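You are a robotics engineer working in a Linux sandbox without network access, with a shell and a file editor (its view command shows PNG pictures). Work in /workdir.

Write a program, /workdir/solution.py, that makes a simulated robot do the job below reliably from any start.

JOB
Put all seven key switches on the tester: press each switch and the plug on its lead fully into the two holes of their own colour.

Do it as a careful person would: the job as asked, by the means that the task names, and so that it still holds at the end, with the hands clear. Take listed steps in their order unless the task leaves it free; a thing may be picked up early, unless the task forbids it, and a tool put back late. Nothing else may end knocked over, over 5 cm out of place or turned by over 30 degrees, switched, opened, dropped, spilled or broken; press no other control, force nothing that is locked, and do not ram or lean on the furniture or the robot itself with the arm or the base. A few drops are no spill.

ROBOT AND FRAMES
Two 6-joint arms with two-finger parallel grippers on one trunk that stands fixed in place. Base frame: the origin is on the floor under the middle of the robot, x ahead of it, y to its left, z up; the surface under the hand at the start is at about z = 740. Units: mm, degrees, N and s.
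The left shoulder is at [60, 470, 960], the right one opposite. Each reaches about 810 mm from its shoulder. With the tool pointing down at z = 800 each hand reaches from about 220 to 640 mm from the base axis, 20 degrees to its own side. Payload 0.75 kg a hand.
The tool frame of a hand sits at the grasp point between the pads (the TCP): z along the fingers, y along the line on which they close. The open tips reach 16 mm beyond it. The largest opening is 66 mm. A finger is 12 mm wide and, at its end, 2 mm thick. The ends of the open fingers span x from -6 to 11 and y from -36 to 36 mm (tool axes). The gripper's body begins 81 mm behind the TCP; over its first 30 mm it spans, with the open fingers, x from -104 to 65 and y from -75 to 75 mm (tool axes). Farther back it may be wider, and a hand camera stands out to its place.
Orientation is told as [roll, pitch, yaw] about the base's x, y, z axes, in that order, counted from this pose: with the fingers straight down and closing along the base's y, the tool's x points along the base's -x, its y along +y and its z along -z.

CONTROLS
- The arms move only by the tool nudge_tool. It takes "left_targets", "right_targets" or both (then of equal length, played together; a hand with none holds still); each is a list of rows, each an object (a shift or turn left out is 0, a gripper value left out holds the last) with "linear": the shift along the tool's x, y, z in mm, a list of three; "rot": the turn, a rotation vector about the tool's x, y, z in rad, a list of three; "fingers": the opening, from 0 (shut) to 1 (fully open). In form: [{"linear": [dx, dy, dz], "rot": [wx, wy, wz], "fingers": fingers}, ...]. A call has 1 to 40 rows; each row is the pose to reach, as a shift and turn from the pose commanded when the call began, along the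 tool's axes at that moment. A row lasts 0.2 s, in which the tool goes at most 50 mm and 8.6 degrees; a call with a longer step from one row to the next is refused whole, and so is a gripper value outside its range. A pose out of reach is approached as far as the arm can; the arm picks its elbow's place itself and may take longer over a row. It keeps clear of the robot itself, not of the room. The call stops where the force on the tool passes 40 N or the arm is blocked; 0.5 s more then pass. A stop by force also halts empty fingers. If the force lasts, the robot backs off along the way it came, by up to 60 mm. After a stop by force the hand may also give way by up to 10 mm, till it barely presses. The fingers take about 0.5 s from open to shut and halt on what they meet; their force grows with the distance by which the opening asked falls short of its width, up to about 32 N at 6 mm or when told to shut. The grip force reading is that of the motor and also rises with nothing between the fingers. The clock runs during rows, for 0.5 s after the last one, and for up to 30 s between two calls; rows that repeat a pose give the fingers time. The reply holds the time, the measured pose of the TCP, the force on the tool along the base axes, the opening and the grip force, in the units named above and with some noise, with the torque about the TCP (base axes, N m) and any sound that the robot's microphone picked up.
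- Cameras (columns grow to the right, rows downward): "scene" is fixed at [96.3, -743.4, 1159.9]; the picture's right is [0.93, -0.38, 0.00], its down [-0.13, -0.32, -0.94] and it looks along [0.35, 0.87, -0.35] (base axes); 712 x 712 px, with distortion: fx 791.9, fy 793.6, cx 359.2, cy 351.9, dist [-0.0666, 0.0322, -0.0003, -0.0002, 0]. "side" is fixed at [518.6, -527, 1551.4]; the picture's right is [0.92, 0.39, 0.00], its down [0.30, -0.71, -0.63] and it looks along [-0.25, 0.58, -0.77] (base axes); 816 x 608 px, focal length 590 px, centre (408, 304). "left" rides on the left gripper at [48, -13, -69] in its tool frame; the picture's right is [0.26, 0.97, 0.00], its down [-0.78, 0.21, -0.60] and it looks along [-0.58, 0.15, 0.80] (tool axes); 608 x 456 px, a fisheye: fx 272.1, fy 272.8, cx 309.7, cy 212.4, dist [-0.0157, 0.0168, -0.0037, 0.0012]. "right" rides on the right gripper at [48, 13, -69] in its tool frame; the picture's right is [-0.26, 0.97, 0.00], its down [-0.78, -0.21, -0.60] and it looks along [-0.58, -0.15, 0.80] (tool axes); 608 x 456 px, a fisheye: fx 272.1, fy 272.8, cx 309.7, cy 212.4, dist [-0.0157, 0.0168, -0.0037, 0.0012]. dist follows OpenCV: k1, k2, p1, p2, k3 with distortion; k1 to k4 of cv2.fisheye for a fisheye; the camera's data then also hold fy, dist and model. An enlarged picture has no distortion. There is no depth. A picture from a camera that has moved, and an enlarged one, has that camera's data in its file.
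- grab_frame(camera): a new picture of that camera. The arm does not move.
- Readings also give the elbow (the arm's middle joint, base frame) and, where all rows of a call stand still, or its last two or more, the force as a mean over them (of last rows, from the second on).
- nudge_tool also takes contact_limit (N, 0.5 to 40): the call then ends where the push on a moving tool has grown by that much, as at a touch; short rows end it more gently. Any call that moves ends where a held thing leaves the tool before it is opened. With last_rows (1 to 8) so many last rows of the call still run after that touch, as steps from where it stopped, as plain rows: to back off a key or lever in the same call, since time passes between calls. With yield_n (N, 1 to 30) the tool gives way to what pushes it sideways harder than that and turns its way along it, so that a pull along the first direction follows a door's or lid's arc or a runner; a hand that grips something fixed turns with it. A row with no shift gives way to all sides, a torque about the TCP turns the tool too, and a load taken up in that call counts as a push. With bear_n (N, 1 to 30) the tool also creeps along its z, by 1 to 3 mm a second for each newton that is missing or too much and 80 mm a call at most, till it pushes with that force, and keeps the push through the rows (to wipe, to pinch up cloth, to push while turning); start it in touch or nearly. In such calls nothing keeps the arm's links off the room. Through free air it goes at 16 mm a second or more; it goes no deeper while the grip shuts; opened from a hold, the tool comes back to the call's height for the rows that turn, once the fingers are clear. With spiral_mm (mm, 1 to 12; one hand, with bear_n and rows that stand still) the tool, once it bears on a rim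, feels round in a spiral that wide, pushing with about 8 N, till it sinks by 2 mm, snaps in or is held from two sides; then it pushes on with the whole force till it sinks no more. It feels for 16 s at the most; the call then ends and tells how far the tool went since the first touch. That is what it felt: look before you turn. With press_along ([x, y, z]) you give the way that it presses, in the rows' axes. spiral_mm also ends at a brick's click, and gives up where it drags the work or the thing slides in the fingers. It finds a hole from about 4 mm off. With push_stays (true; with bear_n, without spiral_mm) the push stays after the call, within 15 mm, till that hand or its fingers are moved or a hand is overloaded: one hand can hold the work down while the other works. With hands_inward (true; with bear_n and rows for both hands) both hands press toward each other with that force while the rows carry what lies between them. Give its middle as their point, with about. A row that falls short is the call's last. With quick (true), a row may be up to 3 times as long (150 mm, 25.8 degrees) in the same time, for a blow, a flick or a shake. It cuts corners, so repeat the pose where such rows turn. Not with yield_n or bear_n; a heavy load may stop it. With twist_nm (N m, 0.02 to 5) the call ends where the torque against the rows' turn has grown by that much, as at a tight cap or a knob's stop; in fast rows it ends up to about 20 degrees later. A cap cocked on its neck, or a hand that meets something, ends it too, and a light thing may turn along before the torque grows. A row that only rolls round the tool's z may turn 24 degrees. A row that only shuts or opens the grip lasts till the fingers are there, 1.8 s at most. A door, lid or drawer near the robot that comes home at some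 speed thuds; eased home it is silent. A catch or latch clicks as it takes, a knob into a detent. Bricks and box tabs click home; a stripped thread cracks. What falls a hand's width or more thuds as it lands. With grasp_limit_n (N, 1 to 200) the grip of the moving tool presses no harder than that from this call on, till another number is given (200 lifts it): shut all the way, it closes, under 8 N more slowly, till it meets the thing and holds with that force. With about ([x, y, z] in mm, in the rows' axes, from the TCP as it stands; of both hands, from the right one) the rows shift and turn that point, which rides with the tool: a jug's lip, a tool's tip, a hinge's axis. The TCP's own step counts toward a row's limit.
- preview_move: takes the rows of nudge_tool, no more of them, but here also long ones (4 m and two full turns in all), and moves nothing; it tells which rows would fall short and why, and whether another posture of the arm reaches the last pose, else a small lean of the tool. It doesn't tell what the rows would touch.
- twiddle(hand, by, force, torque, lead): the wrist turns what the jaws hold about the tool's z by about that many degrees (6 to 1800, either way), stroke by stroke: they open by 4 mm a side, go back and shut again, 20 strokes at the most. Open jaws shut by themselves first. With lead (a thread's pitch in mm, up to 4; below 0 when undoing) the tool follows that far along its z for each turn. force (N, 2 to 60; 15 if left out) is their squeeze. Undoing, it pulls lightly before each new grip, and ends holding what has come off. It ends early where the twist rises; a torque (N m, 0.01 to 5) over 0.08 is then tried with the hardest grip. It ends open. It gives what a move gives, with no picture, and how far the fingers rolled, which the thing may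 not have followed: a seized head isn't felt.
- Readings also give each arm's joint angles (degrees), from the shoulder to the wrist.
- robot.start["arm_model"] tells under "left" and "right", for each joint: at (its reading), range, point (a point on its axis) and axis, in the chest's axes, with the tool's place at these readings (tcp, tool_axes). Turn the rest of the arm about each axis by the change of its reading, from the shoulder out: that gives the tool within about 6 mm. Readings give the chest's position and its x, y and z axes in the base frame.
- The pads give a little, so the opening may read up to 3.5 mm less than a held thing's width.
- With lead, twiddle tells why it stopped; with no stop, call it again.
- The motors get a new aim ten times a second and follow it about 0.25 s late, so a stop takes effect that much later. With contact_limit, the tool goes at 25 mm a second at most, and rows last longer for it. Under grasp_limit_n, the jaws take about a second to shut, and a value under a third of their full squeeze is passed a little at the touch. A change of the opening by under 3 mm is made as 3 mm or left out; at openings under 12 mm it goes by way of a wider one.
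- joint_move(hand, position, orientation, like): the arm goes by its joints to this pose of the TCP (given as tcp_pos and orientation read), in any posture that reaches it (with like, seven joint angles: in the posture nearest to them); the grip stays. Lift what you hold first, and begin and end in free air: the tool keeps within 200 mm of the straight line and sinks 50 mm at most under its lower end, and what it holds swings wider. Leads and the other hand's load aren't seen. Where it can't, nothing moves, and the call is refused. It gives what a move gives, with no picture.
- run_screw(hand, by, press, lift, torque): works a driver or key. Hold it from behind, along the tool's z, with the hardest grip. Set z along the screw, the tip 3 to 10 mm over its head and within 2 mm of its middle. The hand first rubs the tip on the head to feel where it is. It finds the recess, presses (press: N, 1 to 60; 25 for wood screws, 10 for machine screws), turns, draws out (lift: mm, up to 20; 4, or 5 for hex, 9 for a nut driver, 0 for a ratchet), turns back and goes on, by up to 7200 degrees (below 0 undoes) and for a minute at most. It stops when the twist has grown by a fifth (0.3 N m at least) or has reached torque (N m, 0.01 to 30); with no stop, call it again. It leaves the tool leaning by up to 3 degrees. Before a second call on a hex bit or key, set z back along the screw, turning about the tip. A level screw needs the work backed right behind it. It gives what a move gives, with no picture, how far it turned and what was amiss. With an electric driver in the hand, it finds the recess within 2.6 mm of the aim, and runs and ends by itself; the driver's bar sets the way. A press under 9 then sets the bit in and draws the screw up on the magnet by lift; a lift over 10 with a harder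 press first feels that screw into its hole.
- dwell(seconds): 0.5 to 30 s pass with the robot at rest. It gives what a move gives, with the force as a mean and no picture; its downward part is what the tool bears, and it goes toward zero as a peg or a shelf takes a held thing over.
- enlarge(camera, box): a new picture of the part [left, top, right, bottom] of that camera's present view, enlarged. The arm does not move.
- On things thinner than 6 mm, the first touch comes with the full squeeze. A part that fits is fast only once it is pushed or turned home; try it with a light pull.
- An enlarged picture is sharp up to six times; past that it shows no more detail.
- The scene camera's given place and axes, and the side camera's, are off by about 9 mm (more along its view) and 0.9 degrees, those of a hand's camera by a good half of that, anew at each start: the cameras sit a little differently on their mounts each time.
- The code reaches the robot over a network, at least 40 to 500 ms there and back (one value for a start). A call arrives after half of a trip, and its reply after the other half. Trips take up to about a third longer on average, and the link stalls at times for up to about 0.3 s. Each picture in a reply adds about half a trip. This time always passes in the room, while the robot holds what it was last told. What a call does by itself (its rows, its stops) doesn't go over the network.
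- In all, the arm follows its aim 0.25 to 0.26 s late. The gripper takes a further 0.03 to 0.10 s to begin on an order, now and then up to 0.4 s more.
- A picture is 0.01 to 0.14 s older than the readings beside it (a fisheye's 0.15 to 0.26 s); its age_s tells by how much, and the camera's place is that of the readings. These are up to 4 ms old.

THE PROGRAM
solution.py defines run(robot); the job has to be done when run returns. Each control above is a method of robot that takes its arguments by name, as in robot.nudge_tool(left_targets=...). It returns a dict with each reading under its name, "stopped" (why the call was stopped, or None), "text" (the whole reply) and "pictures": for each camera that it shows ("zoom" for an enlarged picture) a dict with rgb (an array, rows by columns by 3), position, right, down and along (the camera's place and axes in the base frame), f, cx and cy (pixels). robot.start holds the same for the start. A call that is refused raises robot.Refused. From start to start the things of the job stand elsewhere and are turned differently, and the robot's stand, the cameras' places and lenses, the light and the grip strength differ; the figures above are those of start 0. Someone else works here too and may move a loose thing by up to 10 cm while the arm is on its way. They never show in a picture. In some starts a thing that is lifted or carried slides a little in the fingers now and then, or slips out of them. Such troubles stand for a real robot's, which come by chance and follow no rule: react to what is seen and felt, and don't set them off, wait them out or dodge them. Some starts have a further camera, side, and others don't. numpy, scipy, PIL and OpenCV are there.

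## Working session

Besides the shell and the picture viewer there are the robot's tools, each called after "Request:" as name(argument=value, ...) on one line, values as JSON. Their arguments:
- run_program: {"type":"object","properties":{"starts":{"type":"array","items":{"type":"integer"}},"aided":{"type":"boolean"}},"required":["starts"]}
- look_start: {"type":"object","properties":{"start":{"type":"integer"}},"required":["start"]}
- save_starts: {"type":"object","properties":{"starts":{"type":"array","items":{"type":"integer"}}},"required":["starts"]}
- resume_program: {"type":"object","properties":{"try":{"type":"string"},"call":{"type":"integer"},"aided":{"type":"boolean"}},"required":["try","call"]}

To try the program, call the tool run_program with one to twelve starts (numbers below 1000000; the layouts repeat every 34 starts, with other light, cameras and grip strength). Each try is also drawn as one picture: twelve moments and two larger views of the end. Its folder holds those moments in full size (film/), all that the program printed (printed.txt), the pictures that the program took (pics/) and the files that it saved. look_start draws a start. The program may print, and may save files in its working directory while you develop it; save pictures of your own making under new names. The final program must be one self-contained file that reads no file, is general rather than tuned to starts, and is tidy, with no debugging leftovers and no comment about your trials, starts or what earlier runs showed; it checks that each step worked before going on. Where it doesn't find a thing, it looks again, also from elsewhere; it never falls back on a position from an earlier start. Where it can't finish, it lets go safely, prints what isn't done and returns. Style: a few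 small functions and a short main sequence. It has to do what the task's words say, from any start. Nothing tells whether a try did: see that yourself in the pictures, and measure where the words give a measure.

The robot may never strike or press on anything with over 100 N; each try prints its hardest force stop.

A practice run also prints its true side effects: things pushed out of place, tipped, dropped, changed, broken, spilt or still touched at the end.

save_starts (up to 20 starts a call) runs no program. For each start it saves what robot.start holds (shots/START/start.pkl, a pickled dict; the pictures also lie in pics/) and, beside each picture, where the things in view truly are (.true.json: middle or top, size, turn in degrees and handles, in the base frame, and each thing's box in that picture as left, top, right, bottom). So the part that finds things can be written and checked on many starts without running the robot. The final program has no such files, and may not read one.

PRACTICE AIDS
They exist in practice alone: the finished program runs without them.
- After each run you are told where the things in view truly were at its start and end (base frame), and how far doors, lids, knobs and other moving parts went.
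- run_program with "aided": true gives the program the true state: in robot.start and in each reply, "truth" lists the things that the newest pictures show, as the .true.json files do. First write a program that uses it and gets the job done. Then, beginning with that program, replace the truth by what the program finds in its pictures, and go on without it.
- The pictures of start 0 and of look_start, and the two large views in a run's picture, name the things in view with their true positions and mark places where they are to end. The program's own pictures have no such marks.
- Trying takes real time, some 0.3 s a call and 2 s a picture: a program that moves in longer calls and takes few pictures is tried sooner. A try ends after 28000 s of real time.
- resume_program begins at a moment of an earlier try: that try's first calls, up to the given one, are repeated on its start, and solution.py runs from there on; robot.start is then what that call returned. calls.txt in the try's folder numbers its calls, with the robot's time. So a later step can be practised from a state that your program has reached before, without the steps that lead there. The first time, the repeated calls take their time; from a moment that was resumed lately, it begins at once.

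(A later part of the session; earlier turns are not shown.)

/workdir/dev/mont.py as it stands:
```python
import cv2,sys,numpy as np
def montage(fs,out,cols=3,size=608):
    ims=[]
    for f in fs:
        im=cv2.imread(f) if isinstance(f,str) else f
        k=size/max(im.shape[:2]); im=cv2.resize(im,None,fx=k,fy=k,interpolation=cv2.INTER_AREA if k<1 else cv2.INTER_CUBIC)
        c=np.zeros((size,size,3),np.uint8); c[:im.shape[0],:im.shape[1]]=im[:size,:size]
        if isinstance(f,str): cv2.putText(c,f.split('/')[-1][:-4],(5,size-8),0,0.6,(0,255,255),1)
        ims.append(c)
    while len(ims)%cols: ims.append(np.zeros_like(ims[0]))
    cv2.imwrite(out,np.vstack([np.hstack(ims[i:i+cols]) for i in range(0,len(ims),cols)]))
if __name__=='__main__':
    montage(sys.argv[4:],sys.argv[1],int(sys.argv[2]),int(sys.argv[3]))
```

View /workdir/tmp/a.png

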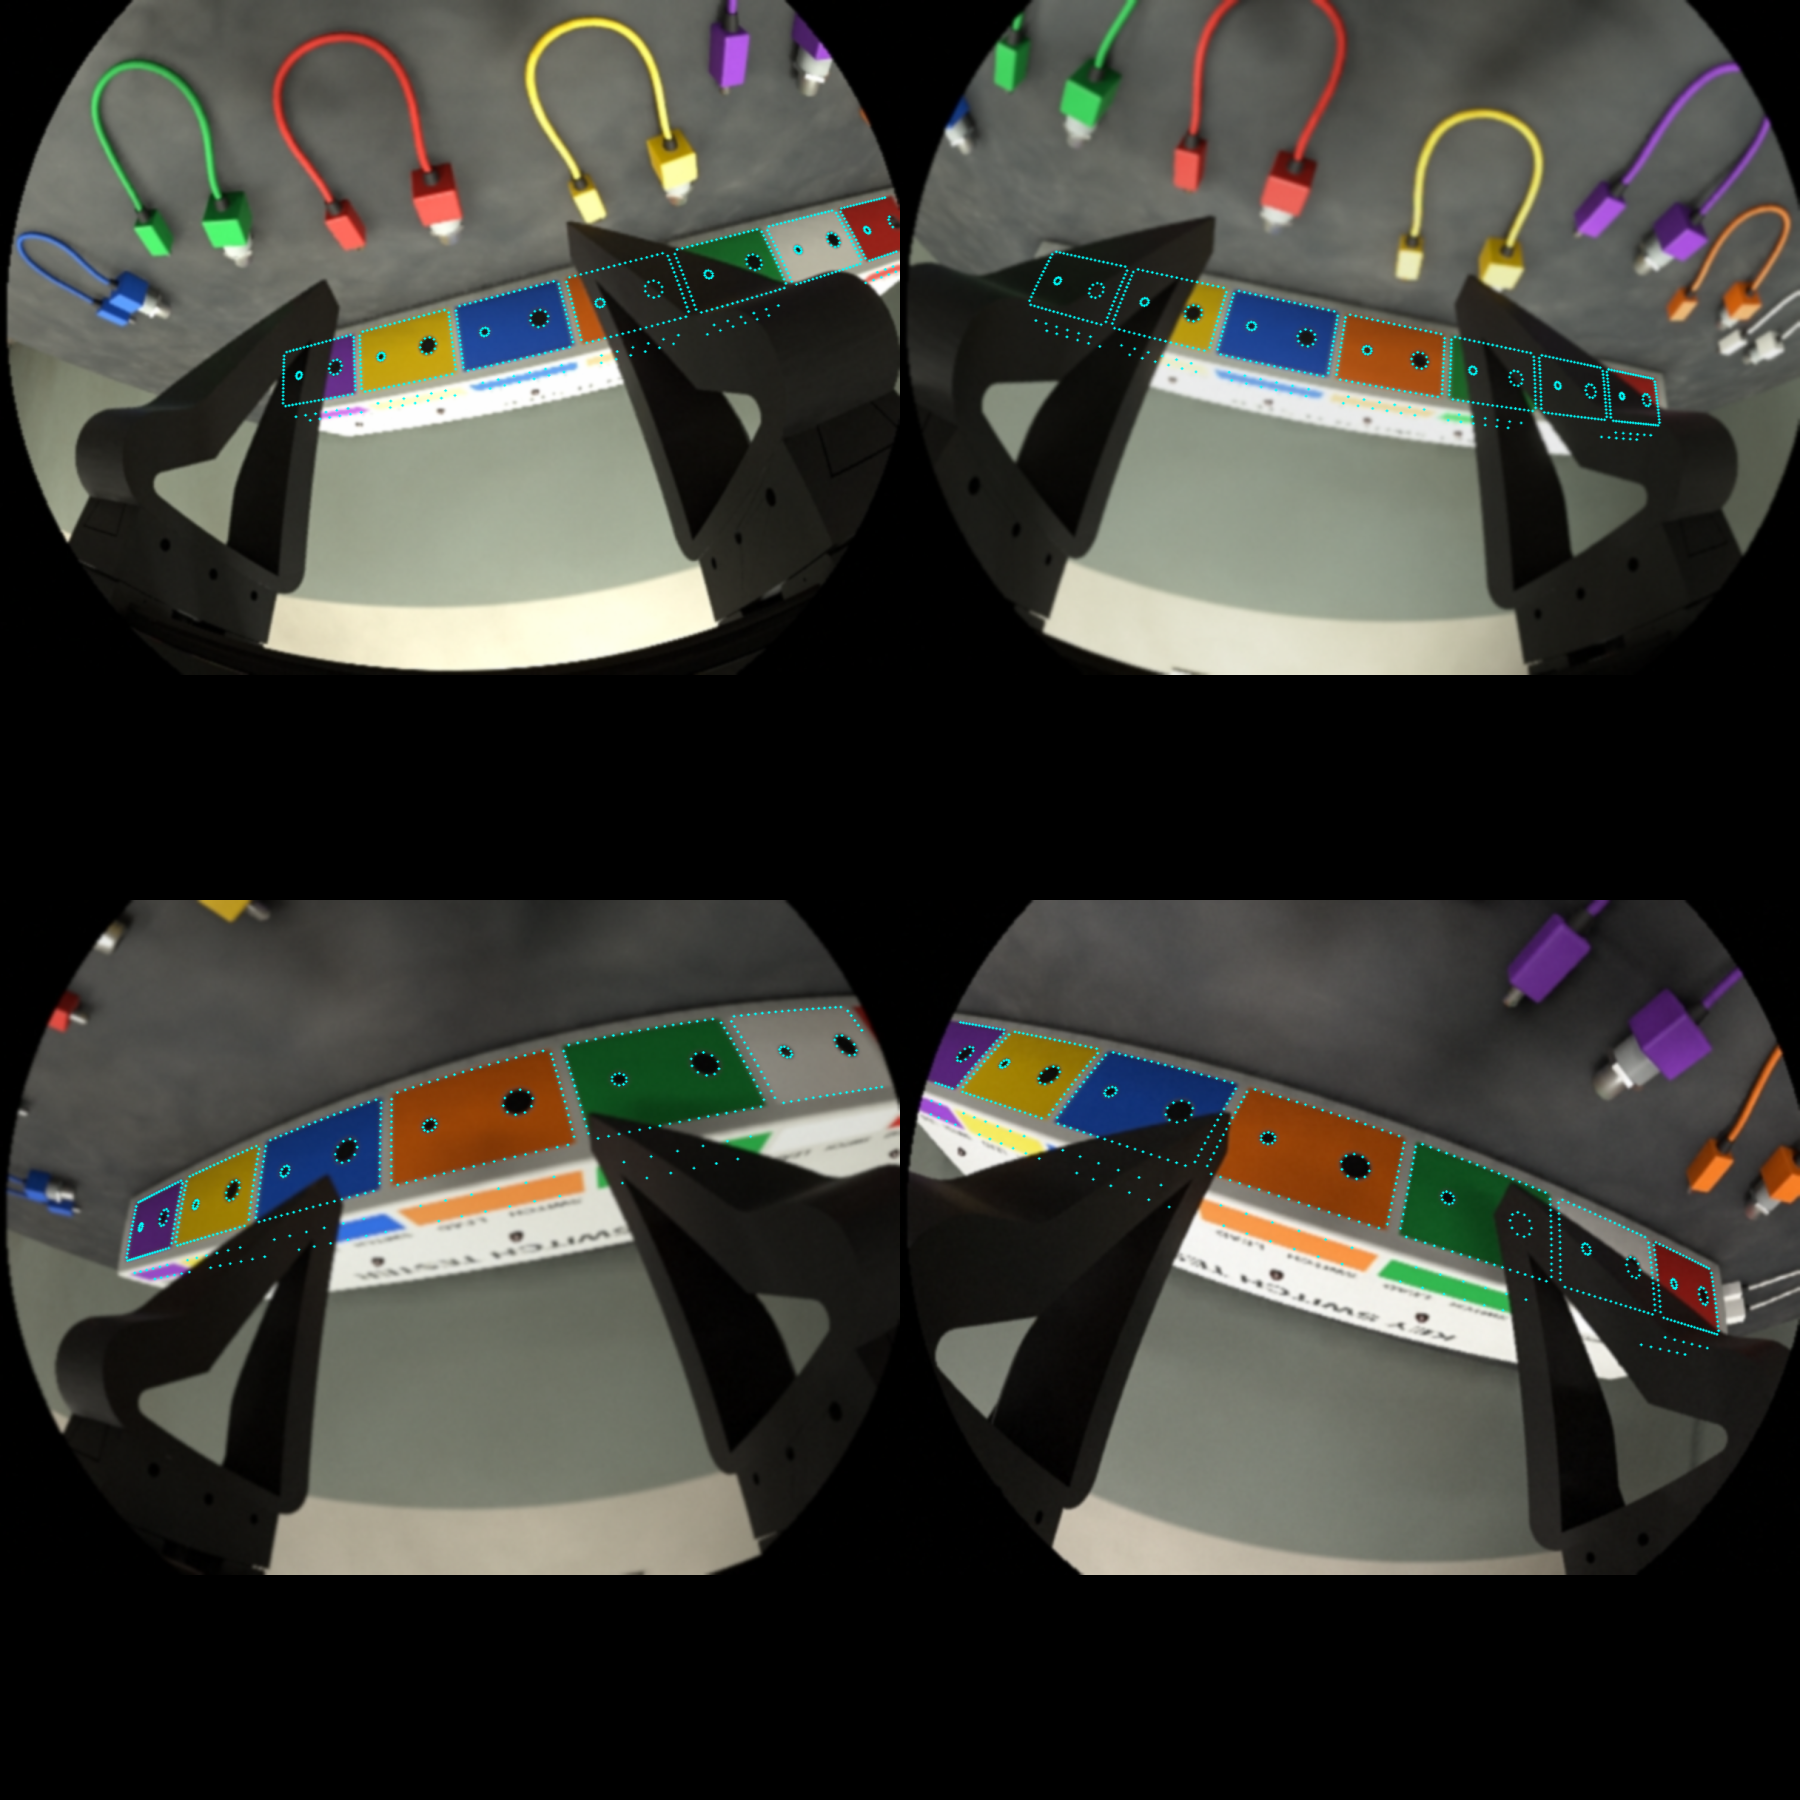

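```bash
cd /workdir; ls; ls src dev tmp runs; cat src/a_geometry.py src/b_vision.py
```

```text
dev
pics
runs
shots
solution.py
src
start0
tmp
dev:
an1.py
an2.py
kin.py
meas1.py
meas2.py
mont.py
probe_base.py
t_fing.py
t_test.py

runs:
002_start1
004_start0
005_start0
006_start0
007_start0
008_start0
008_start17
008_start23
008_start31
008_start4
008_start8
009_start8

src:
a_geometry.py
b_vision.py
c_fingers.py
d_tester.py

tmp:
a.png
m0.png
m1.png
m2.png
tfits.pkl
"""Put seven key switches, and the plugs on their leads, into the tester.

The hand cameras are calibrated on their own fingers and located on the tester's
panels; parts are fitted as solid models.  Poses are 4x4 matrices, in mm.
"""
import cv2
import numpy as np
from scipy.spatial import ConvexHull
from scipy.spatial.transform import Rotation

inv, norm = np.linalg.inv, np.linalg.norm
RANDOM = np.random.default_rng(0)


# ---------------------------------------------------------------- geometry

def pose(rotation=None, position=(0, 0, 0)):
    result = np.eye(4)
    result[:3, :3] = np.eye(3) if rotation is None else rotation
    result[:3, 3] = position
    return result


def shift(x=0., y=0., z=0.):
    return pose(None, (x, y, z))


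def turn(axis, degrees):
    return pose(Rotation.from_euler(axis, degrees, degrees=True).as_matrix())


def flat(x, y, z, yaw):
    return shift(x, y, z) @ turn('z', yaw)


def heading(frame):
    return np.degrees(np.arctan2(frame[1, 0], frame[0, 0]))


def from_twist(twist):
    """Poses from rows of (shift in mm, rotation vector in degrees)."""
    twist = np.asarray(twist, float)
    result = np.zeros(twist.shape[:-1] + (4, 4))
    result[..., :3, :3] = Rotation.from_rotvec(np.radians(twist[..., 3:])).as_matrix()
    result[..., :3, 3], result[..., 3, 3] = twist[..., :3], 1
    return result


def to_twist(frame):
    return np.r_[frame[:3, 3], np.degrees(Rotation.from_matrix(frame[:3, :3]).as_rotvec())]


def apply(frame, points):
    return np.asarray(points, float) @ np.swapaxes(frame[..., :3, :3], -1, -2) + frame[..., None, :3, 3]


def unit(vectors):
    return vectors / (norm(vectors, axis=-1, keepdims=True) + 1e-12)


def along(start, end, count, margin=.1):
    share = np.linspace(margin, 1 - margin, count)[:, None]
    return np.array(start, float) * (1 - share) + np.array(end, float) * share


def ramp(value, low, high):
    return np.clip((value - low) / (high - low), 0, 1)


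# ---------------------------------------------------------------- pictures and model fitting

HUES = {'red': (-16, 11), 'orange': (15, 36), 'yellow': (40, 70), 'green': (105, 160),
        'blue': (200, 238), 'purple': (252, 305)}


class View:
    """A hand camera's picture, with its lens and a few per-pixel measures."""

    def __init__(self, picture):
        self.rgb = cv2.GaussianBlur(picture['rgb'].astype(np.float32), (0, 0), .7)
        self.focal = np.array([picture['f'], picture.get('fy', picture['f'])])
        self.lens = picture['dist'] if picture.get('model') == 'fisheye' else None
        self.centre = np.array([picture['cx'], picture['cy']]) - .5
        self.given = pose(Rotation.from_matrix(
            np.array([picture['right'], picture['down'], picture['along']]).T).as_matrix(), picture['position'])
        self.hue, self.saturation, self.value = cv2.split(cv2.cvtColor(self.rgb, cv2.COLOR_RGB2HSV))
        self.grey = ramp(-self.saturation, -.36, -.22)
        self.tints = {}

    def tint(self, colour):
        """How much each pixel looks like that colour, from 0 to 1."""
        if colour not in self.tints:
            if colour == 'white':
                self.tints[colour] = self.grey * ramp(self.value, 110, 170)
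            else:
                low, high = HUES[colour]
                off = np.abs((self.hue - (low + high) / 2 + 180) % 360 - 180) - (high - low) / 2
                self.tints[colour] = (ramp(-off, -4, 0) * ramp(self.saturation, .25, .42)
                                      * ramp(self.saturation * self.value, 14, 30))
        return self.tints[colour]

    def project(self, points):
        """Pixels of points in camera axes; those that the lens cannot see land far outside."""
        radius = np.hypot(points[..., 0], points[..., 1]) + 1e-9
        angle = np.arctan2(radius, points[..., 2])
        if self.lens is None:
            bent = np.tan(np.minimum(angle, 1.5))
        else:
            square, k = angle ** 2, self.lens
            bent = angle * (1 + square * (k[0] + square * (k[1] + square * (k[2] + square * k[3]))))
            bent = np.where(angle > 1.1, bent + 3, bent)
        return points[..., :2] * (bent / radius)[..., None] * self.focal + self.centre

    def rays(self, pixels):
        plane = (np.asarray(pixels, float) - self.centre) / self.focal
        bent = norm(plane, axis=-1, keepdims=True) + 1e-9
        angle = np.arctan(bent)
        if self.lens is not None:
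            table = np.linspace(0, 1.5, 100)
            angle = np.interp(bent, table * np.polyval(np.r_[self.lens[::-1], 1], table ** 2), table)
        return np.concatenate([plane / bent * np.sin(angle), np.cos(angle)], -1)

    def inside(self, pixels, margin=2):
        return ((pixels >= margin) & (pixels < np.array(self.value.shape[::-1]) - 1 - margin)).all(-1)


def sample(image, pixels):
    grid = pixels.astype(np.float32).reshape(-1, pixels.shape[-2], 2)
    return cv2.remap(image, grid, None, cv2.INTER_LINEAR).reshape(pixels.shape[:-1] + image.shape[2:])


def search(score, start, spread, rounds=7, count=300):
    """Cross-entropy search for the pose, near start, that scores best."""
    spread = np.asarray(spread, float)
    mean, cover, best = np.zeros(6), np.eye(6), (-np.inf, start)
    for _ in range(rounds):
        tries = mean + RANDOM.standard_normal((count, 6)) @ np.linalg.cholesky(cover + 1e-6 * np.eye(6)).T
        tries[0] = mean
        poses = start @ from_twist(tries * spread)
        scores = score(poses) - .002 * (tries ** 2).sum(1)
        order = np.argsort(-scores)[:count // 10]
        if scores[order[0]] > best[0]:
            best = scores[order[0]], poses[order[0]]
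        mean, cover = tries[order].mean(0), .8 * np.cov(tries[order].T) + .2 * cover
    return best[1], best[0]


def find_edges(view, frame, outline, reach):
    """Where the picture shows the edges of an outline: points, pixels, normals and strengths.

    An outline lists (points, tangents, outward directions, judge); the judge rates the step from
    the pixels just inside an edge to those just outside it.
    """
    gap, offsets, found = 2, np.arange(-reach, reach + .1, .5), []
    for points, tangents, outward, judge in outline:
        pixels = view.project(apply(frame, points))
        ahead = unit(view.project(apply(frame, points + .1 * tangents)) - pixels)
        normals = ahead[:, ::-1] * [1, -1]
        normals *= np.sign(((view.project(apply(frame, points + .1 * outward)) - pixels) * normals).sum(1))[:, None]
        seen = view.inside(pixels, reach + gap)
        if not seen.any():
            continue
        points, pixels, normals = points[seen], pixels[seen], normals[seen]
        line = pixels[:, None] + offsets[:, None] * normals[:, None]
        inner, outer = line - gap * normals[:, None], line + gap * normals[:, None]
        rating = judge(inner, outer)
        step = norm(sample(view.rgb, line - normals[:, None]) - sample(view.rgb, line + normals[:, None]), axis=-1)
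        pick = np.argmax(rating * np.sqrt(step) * (1 - .4 * (offsets / reach) ** 2), 1)
        rows = np.arange(len(pick))
        spot = line[rows, pick]
        for _ in range(2):
            colours = sample(view.rgb, spot[:, None] + np.linspace(-2.5, 2.5, 11)[:, None] * normals[:, None])
            across = colours[:, 0] - colours[:, -1]
            share = ((colours - colours[:, -1:]) * across[:, None]).sum(-1) / ((across ** 2).sum(-1)[:, None] + 1e-6)
            spot = spot + np.clip((share[:, 1:-1].sum(1) + .5) * .5 - 2.5, -1, 1)[:, None] * normals
        found.append((points, spot, normals, rating[rows, pick]))
    return [np.concatenate(column) for column in zip(*found)] if found else None


def refine(view, start, prior, spread, outline, reaches):
    """Fit a pose (model to camera) to the picture's edges; gives it and the share of edges that agree."""
    twist, nudges, agree = to_twist(inv(prior) @ start), np.vstack([np.zeros(6), 1e-3 * np.eye(6)]), 0.
    stiffness = np.diag(1 / np.asarray(spread, float) ** 2)
    for reach in reaches:
        frame = prior @ from_twist(twist)
        edges = find_edges(view, frame, outline(frame), reach)
        if edges is None:
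            return frame, 0.
        points, spots, normals, strength = edges
        for width in np.array([1.5, 1, .7, .5, .4]) * max(reach, 3):
            misses = ((view.project(apply(prior @ from_twist(twist + nudges), points)) - spots) * normals).sum(-1)
            slopes = (misses[1:] - misses[0]).T / 1e-3
            trust = strength * np.clip(1 - (misses[0] / width) ** 2, 0, 1) ** 2
            weighted = slopes.T * trust / max(1, reach / 3) ** 2
            twist = twist - np.linalg.solve(weighted @ slopes + stiffness, weighted @ misses[0] + stiffness @ twist)
        agree = (np.minimum(1, 2 * strength) * (np.abs(misses[0]) < 1.2)).mean()
    return prior @ from_twist(twist), agree


def straight(start, end, outward, count, judge, margin=.1):
    points = along(start, end, count, margin)
    return (points, np.broadcast_to(unit(points[-1] - points[0]), points.shape),
            np.broadcast_to(np.array(outward, float), points.shape), judge)
```

```bash
cd /workdir; cat src/c_fingers.py src/d_tester.py; cat dev/kin.py; cat dev/t_test.py; cat dev/probe_base.py
```

```text
# ---------------------------------------------------------------- the fingers

# Corners of a finger in tool axes, with y counted outward from the gap.
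FINGER = {'heel': (8.5, 0, 15.7), 'toe': (-1.2, 0, 15.5), 'outer heel': (8.5, 1.2, 15.7), 'outer toe': (-1.2, 1.2, 15.5),
          'back': (19.7, 5.9, -38.2), 'outer back': (20, 24.4, -38.2),
          'front': (-20.5, 5.4, -38.2), 'outer front': (-20.5, 24.4, -38.2)}


def finger(side, opening):
    return {name: np.array([x, side * (y + opening / 2), z]) for name, (x, y, z) in FINGER.items()}


def fit_fingers(view, mount, opening):
    """The camera's true pose in tool axes, from the outline of the open fingers."""
    shade = np.log(view.value + 12)

    def judge(inner, outer):
        return ramp(sample(shade, outer) - sample(shade, inner), .1, .8) * ramp(-sample(view.value, inner), -110, -60)

    outline = []
    for side in (-1, 1):
        at = finger(side, opening)
        outline += [straight(at['heel'], at['toe'], (0, 0, 1), 12, judge),
                    straight(at['toe'], at['front'], (-1, 0, 0), 24, judge, .04),
                    straight(at['outer heel'], (at['outer heel'] + at['outer back']) / 2, (0, side, 1), 20, judge, .04)]
    points, outward = (np.concatenate([edge[i] for edge in outline]) for i in (0, 2))

    def score(poses):
        return judge(view.project(apply(poses, points - 1.5 * outward)),
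                     view.project(apply(poses, points + 1.5 * outward))).mean(1)

    rough = max((search(score, inv(mount), (5, 5, 5, .1, .1, .1), count=600) for _ in range(3)), key=lambda r: r[1])[0]
    frame, agree = refine(view, rough, inv(mount), (6, 6, 6, .6, .6, .6), lambda _: outline, (10, 6, 3, 3))
    return inv(frame), agree


def hidden_by_fingers(points, eye, opening):
    """Which points a finger hides from the eye (all in tool axes)."""
    hidden = np.zeros(len(points), bool)
    sight = points[:, None] + np.linspace(.02, .8, 27)[:, None] * (eye - points)[:, None]
    for side in (-1, 1):
        planes = ConvexHull(np.array(list(finger(side, opening).values()))).equations
        hidden |= ((sight @ planes[:, :3].T + planes[:, 3]).max(-1) < .1).any(1)
    return hidden


# ---------------------------------------------------------------- the tester
# Its frame lies in the middle of its face, at the height of the holes: x into the face, y to the left, z up.

STATIONS = dict(zip(('red', 'white', 'green', 'orange', 'blue', 'yellow', 'purple'), np.arange(3, -4, -1) * 84.))
HOLE_SIDE = {'switch': 20., 'plug': -20.}
HOLE_RADIUS = {'switch': 6.4, 'plug': 3.15}
PANEL = dict(half=39.1, low=-25., high=25.4, top=35., near=5., far=25., strip=39.)
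TABLE, HOLE_HEIGHT = 740., 35.


def tester_outline(view, keep=None):
    """The borders of the coloured panels and labels, and the holes; keep picks the points to use."""
    size, outline = PANEL, []
    for colour, y in STATIONS.items():
        tint = view.grey if colour == 'white' else view.tint(colour)

        def border(inner, outer, tint=tint):
            lit = sample(view.value, outer) / (sample(view.value, inner) + 1)
            return sample(tint, inner) * sample(view.grey, outer) * ramp(lit, .45, .6)

        def faint(inner, outer):
            lit = sample(view.value, outer) / (sample(view.value, inner) + 1)
            return .5 * sample(view.grey, inner) * sample(view.grey, outer) * ramp(-lit, -.99, -.94) * ramp(lit, .7, .8)

        def rim(inner, outer, tint=tint):
            lit = sample(view.value, outer + (outer - inner) * .7) / (sample(view.value, inner) + 1)
            return ramp(lit, 1.5, 2.2) * sample(tint, outer + (outer - inner) * .7)

        judge, half = faint if colour == 'white' else border, size['half']
        for sign, z in ((-1, size['low']), (1, size['high'])):
            outline += [straight((0, y - half, z), (0, y + half, z), (0, 0, sign), 18, judge, .04),
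                        straight((0, y + sign * half, size['low']), (0, y + sign * half, size['high']),
                                 (0, sign, 0), 14, judge, .06)]
        if colour != 'white':
            for sign, x in ((-1, size['near']), (1, size['far'])):
                outline.append(straight((x, y - 35, size['top']), (x, y + 35, size['top']), (sign, 0, 0), 6, border))
        angles = np.linspace(0, 2 * np.pi, 10, endpoint=False)
        ring = np.c_[0 * angles, np.cos(angles), np.sin(angles)]
        for kind, radius in HOLE_RADIUS.items():
            outline.append(([0, y + HOLE_SIDE[kind], 0] + radius * ring, np.cross(ring, [1, 0, 0]), ring, rim))
    if keep is None:
        return outline
    return [(p[k], t[k], o[k], judge) for p, t, o, judge in outline for k in [keep(p)] if k.any()]


def tester_score(view, poses):
    """How well the panels' colours are where each of these poses (tester to camera) puts them."""
    on = np.array([(0, y, z) for y in (-35, -10, 10, 35) for z in (-20, 20)]
                  + [(15, y, PANEL['top']) for y in (-34, 0, 34)])
    off = np.array([(0, y, z) for y in (-44, 44) for z in (-12, 12)] + [(0, y, z) for y in (-20, 20) for z in (-30, 30)]
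                   + [(32, 0, PANEL['top'])])
    total = 0
    for colour, y in STATIONS.items():
        if colour != 'white':
            seen = sample(view.tint(colour), view.project(apply(poses, np.vstack([on, off]) + [0, y, 0])))
            total = total + (seen[:, :len(on)].sum(1) - seen[:, len(on):].sum(1)) / len(on)
    return total / 2
import numpy as np, cv2, pickle
from scipy.spatial.transform import Rotation as Rot
R0=np.diag([-1.,1.,-1.])
def rot(v): return cv2.Rodrigues(np.asarray(v,float))[0]
def rvec(R): return Rot.from_matrix(R).as_rotvec()
def pose(R,p):
    T=np.eye(4); T[:3,:3]=R; T[:3,3]=p; return T
def hand(p,yaw=0,pitch=0,roll=0):
    return pose(Rot.from_euler('ZXY',[yaw,roll,-pitch],degrees=True).as_matrix()@R0,p)
def reading(rep,side):
    return pose(Rot.from_euler('xyz',rep[side+'_orientation'],degrees=True).as_matrix()@R0,rep[side+'_tcp_pos'])
J6=[0,1,3,4,5,6]
class Kin:
    def __init__(s,start,side):
        m=start['arm_model'][side]; c=np.array(start['chest position'])
        s.at=np.radians(m['at'])[J6]; s.pt=np.array(m['point'])[J6]+c; s.ax=np.array(m['axis'])[J6]; s.ax/=np.linalg.norm(s.ax,axis=1)[:,None]
        s.rng=np.radians(m['range'])[J6]
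        s.T0=pose(Rot.from_matrix(np.array(m['tool_axes']).T).as_matrix(),np.array(m['tcp'])+c)
    def fk(s,q):
        T=np.eye(4); A=[];P=[]
        for a,p,d in zip(s.ax,s.pt,q-s.at):
            A.append(T[:3,:3]@a); P.append(T[:3,:3]@p+T[:3,3]); R=rot(a*d); T=T@pose(R,p-R@p)
        T=T@s.T0; A=np.array(A)
        return T,np.vstack([np.cross(A,T[:3,3]-np.array(P)).T,A.T])
    def ik(s,T,q):
        q=q.copy()
        for i in range(40):
            U,J=s.fk(q); e=np.r_[T[:3,3]-U[:3,3],200*rvec(T[:3,:3]@U[:3,:3].T)]; J[3:]*=200
            if np.abs(e).max()<.005: break
            d=np.linalg.solve(J.T@J+25*np.eye(6),J.T@e); q+=d*min(1,.3/np.abs(d).max())
        return q
class Arm:
    def __init__(s,robot,side,log):
        s.r=robot; s.side=side; s.k=Kin(robot.start,side); s.log=log; s.read(robot.start); s.cmd=s.T.copy()
    def read(s,rep):
        s.T=reading(rep,s.side); s.q=s.k.ik(s.T,np.radians(rep[s.side+'_joint angles'])[J6]); s.rep=rep
    def note(s,rep,tag=''):
        s.read(rep); s.log.append(dict(side=s.side,cmd=s.cmd.copy(),tag=tag,rep={k:v for k,v in rep.items() if k!='text'}))
    def sync(s,T):
        e=Rot.from_matrix(T[:3,:3]@R0).as_euler('xyz',degrees=True)
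        rep=s.r.joint_move(hand=s.side,position=T[:3,3].tolist(),orientation=e.tolist(),like=s.rep[s.side+'_joint angles']); s.cmd=T.copy(); s.note(rep,'sync')
    def go(s,T,fingers=None,step=25,hold=0,tag='',**kw):
        D=np.linalg.inv(s.cmd)@T; d=D[:3,3]; w=rvec(D[:3,:3])
        n=int(max(1,np.ceil(np.linalg.norm(d)/step),np.ceil(np.linalg.norm(w)/0.1)))
        rows=[{'linear':(d*min(1,(i+1)/n)).tolist(),'rot':(w*min(1,(i+1)/n)).tolist()} for i in range(n+hold)]
        if fingers is not None:
            for r in rows: r['fingers']=fingers
        rep=s.r.nudge_tool(**{s.side+'_targets':rows},**kw); s.cmd=T.copy(); s.note(rep,tag)
        if rep['stopped']: print('stopped',rep['stopped'])
        return rep
    def pic(s,box=None,tag=''):
        rep=s.r.grab_frame(camera=s.side) if box is None else s.r.enlarge(camera=s.side,box=box)
        s.log.append(dict(side=s.side,cmd=s.cmd.copy(),tag='pic '+tag,rep={k:v for k,v in s.rep.items() if k not in('text','pictures')},keys=list(rep),pic=list(rep['pictures'].values())[0]))
import sys,pickle,time; sys.path.insert(0,'dev')
exec(''.join(open(f'src/{n}.py').read() for n in('a_geometry','b_vision','c_fingers','d_tester')))
import mont
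np.set_printoptions(precision=2,suppress=True,linewidth=200)
def reading(rep,side): return pose(Rotation.from_euler('xyz',rep[side+'_orientation'],degrees=True).as_matrix()@np.diag([-1,1,-1]),rep[side+'_tcp_pos'])
def draw(v,T,outline):
    im=cv2.resize(v.rgb[:,:,::-1].astype(np.uint8),None,fx=2,fy=2)
    for p,_,_,_ in outline:
        for u in v.project(apply(T,p)):
            if v.inside(u): cv2.circle(im,tuple(np.round((u*2+.5)*16).astype(int).tolist()),20,(255,255,0),-1,cv2.LINE_AA,4)
    return im
out=[];ims=[]
for s in (0,4,8,17,23,31):
    start,log=pickle.load(open(f'runs/008_start{s}/log.pkl','rb'))
    for side in('right','left'):
        v=View(start['pictures'][side]);nom=inv(reading(start,side))@v.given
        mount,_=fit_fingers(v,nom,66)
        P=[l for l in log if 'pic' in l and l['side']==side]
        W=None
        for i in (2,1,3,4,5,6,7,8):
            l=P[i];v=View(l['pic']);t=time.time();tool=v.given@inv(nom);cam=tool@mount
            if W is None:
                G=np.array([flat(x,y,775,a) for x in np.arange(380,620,8) for y in np.arange(-200,200,10) for a in np.arange(-12,13,3)])
                W=G[np.argmax(tester_score(v,inv(cam)@G))]
            T0=inv(cam)@W; piv=pose(None,inv(W)[:3]@tool[:,3])
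            T,sc=search(lambda p:tester_score(v,p@inv(piv)),T0@piv,(8,8,8,2,2,2));T=T@inv(piv)
            ol=tester_outline(v)
            T,a=refine(v,T,T,(20,20,20,5,5,5),lambda _:ol,(8,5,3,3))
            W=cam@T
            print(s,side,i,'%.2f %.2f'%(sc,a),to_twist(W),'%.1fs'%(time.time()-t))
            out.append((s,side,i,l['pic'],T,tool,mount,l['rep']))
            if i==3: ims.append(draw(v,T,ol))
pickle.dump(out,open('tmp/tfits.pkl','wb'))
mont.montage(ims[:4],'tmp/a.png',2,900)
import numpy as np, cv2, pickle, time, os
from scipy.spatial.transform import Rotation as Rot
R0=np.diag([-1.,1.,-1.])
def rpy(r,p,y): return Rot.from_euler('xyz',[r,p,y],degrees=True).as_matrix()@R0
class Arm:
    def __init__(s,robot,side):
        s.r=robot; s.side=side; s.read(robot.start); s.cp=s.p.copy(); s.cR=s.R.copy()
    def read(s,rep):
        s.rep=rep; s.p=np.array(rep[s.side+'_tcp_pos']); s.R=rpy(*rep[s.side+'_orientation'])
    def go(s,p,R=None,fingers=None,step=30,hold=1,**kw):
        R=s.cR if R is None else R
        d=s.cR.T@(np.array(p,float)-s.cp); w=Rot.from_matrix(s.cR.T@R).as_rotvec()
        n=int(max(1,np.ceil(np.linalg.norm(d)/step),np.ceil(np.linalg.norm(w)/0.1)))
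        rows=[{'linear':(d*min(1,(i+1)/n)).tolist(),'rot':(w*min(1,(i+1)/n)).tolist()} for i in range(n+hold)]
        if fingers is not None:
            for r in rows: r['fingers']=fingers
        t=time.time()
        rep=s.r.nudge_tool(**{s.side+'_targets':rows},**kw)
        s.cp=np.array(p,float); s.cR=R; s.read(rep)
        print(s.side,'cmd',np.round(s.cp,1),'err',np.round(s.p-s.cp,1),'rot',np.round(np.degrees(Rot.from_matrix(s.R@s.cR.T).as_rotvec()),1),'F',rep[s.side+'_ft_force'],'open',rep[s.side+'_opening'],rep[s.side+'_gripper_force'],rep['stopped'],'t',rep['time_s'],'real %.1f'%(time.time()-t),list(rep.get('pictures',{})))
        return rep
    def settle(s,p,R=None,n=4,tol=0.7,**kw):
        R=s.cR if R is None else R
        p=np.array(p,float)
        s.go(p+(s.cp-s.p)*0.5,R,**kw)
        for i in range(n):
            e=p-s.p; w=Rot.from_matrix(R@s.R.T).as_rotvec()
            if np.linalg.norm(e)<tol: break
            s.go(s.cp+e,Rot.from_rotvec(w).as_matrix()@s.cR)
        print('settled',np.round(s.p-p,1))
def ypr(yaw,pitch,roll=0):
    return Rot.from_euler('ZXY',[yaw,roll,-pitch],degrees=True).as_matrix()@R0
START={'pictures':{'scene':{'position': np.array([  96.3, -743.4, 1159.9]), 'right': [ 0.9267, -0.3759,  0.    ], 'down': [-0.1302, -0.3211, -0.9381], 'along': [ 0.3526,  0.8693, -0.3465], 'f': 791.9, 'cx': 359.2, 'cy': 351.9}}}
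def zoom_at(robot,cam,p,half):
    c=START['pictures'][cam]
    q=np.array([c['right'],c['down'],c['along']])@(np.array(p)-c['position'])
    u=q[:2]/q[2]*c['f']+[c['cx'],c['cy']]; h=half*c['f']/q[2]
    return robot.enlarge(camera=cam,box=[int(u[0]-h),int(u[1]-h),int(u[0]+h),int(u[1]+h)])
def show(rep,key):
    for t in rep.get('truth',[]):
        if key in t['name'] and 'lead' not in t['name']: print('    ',t['name'],t['centre'],t.get('yaw'),t.get('tilt'))
```

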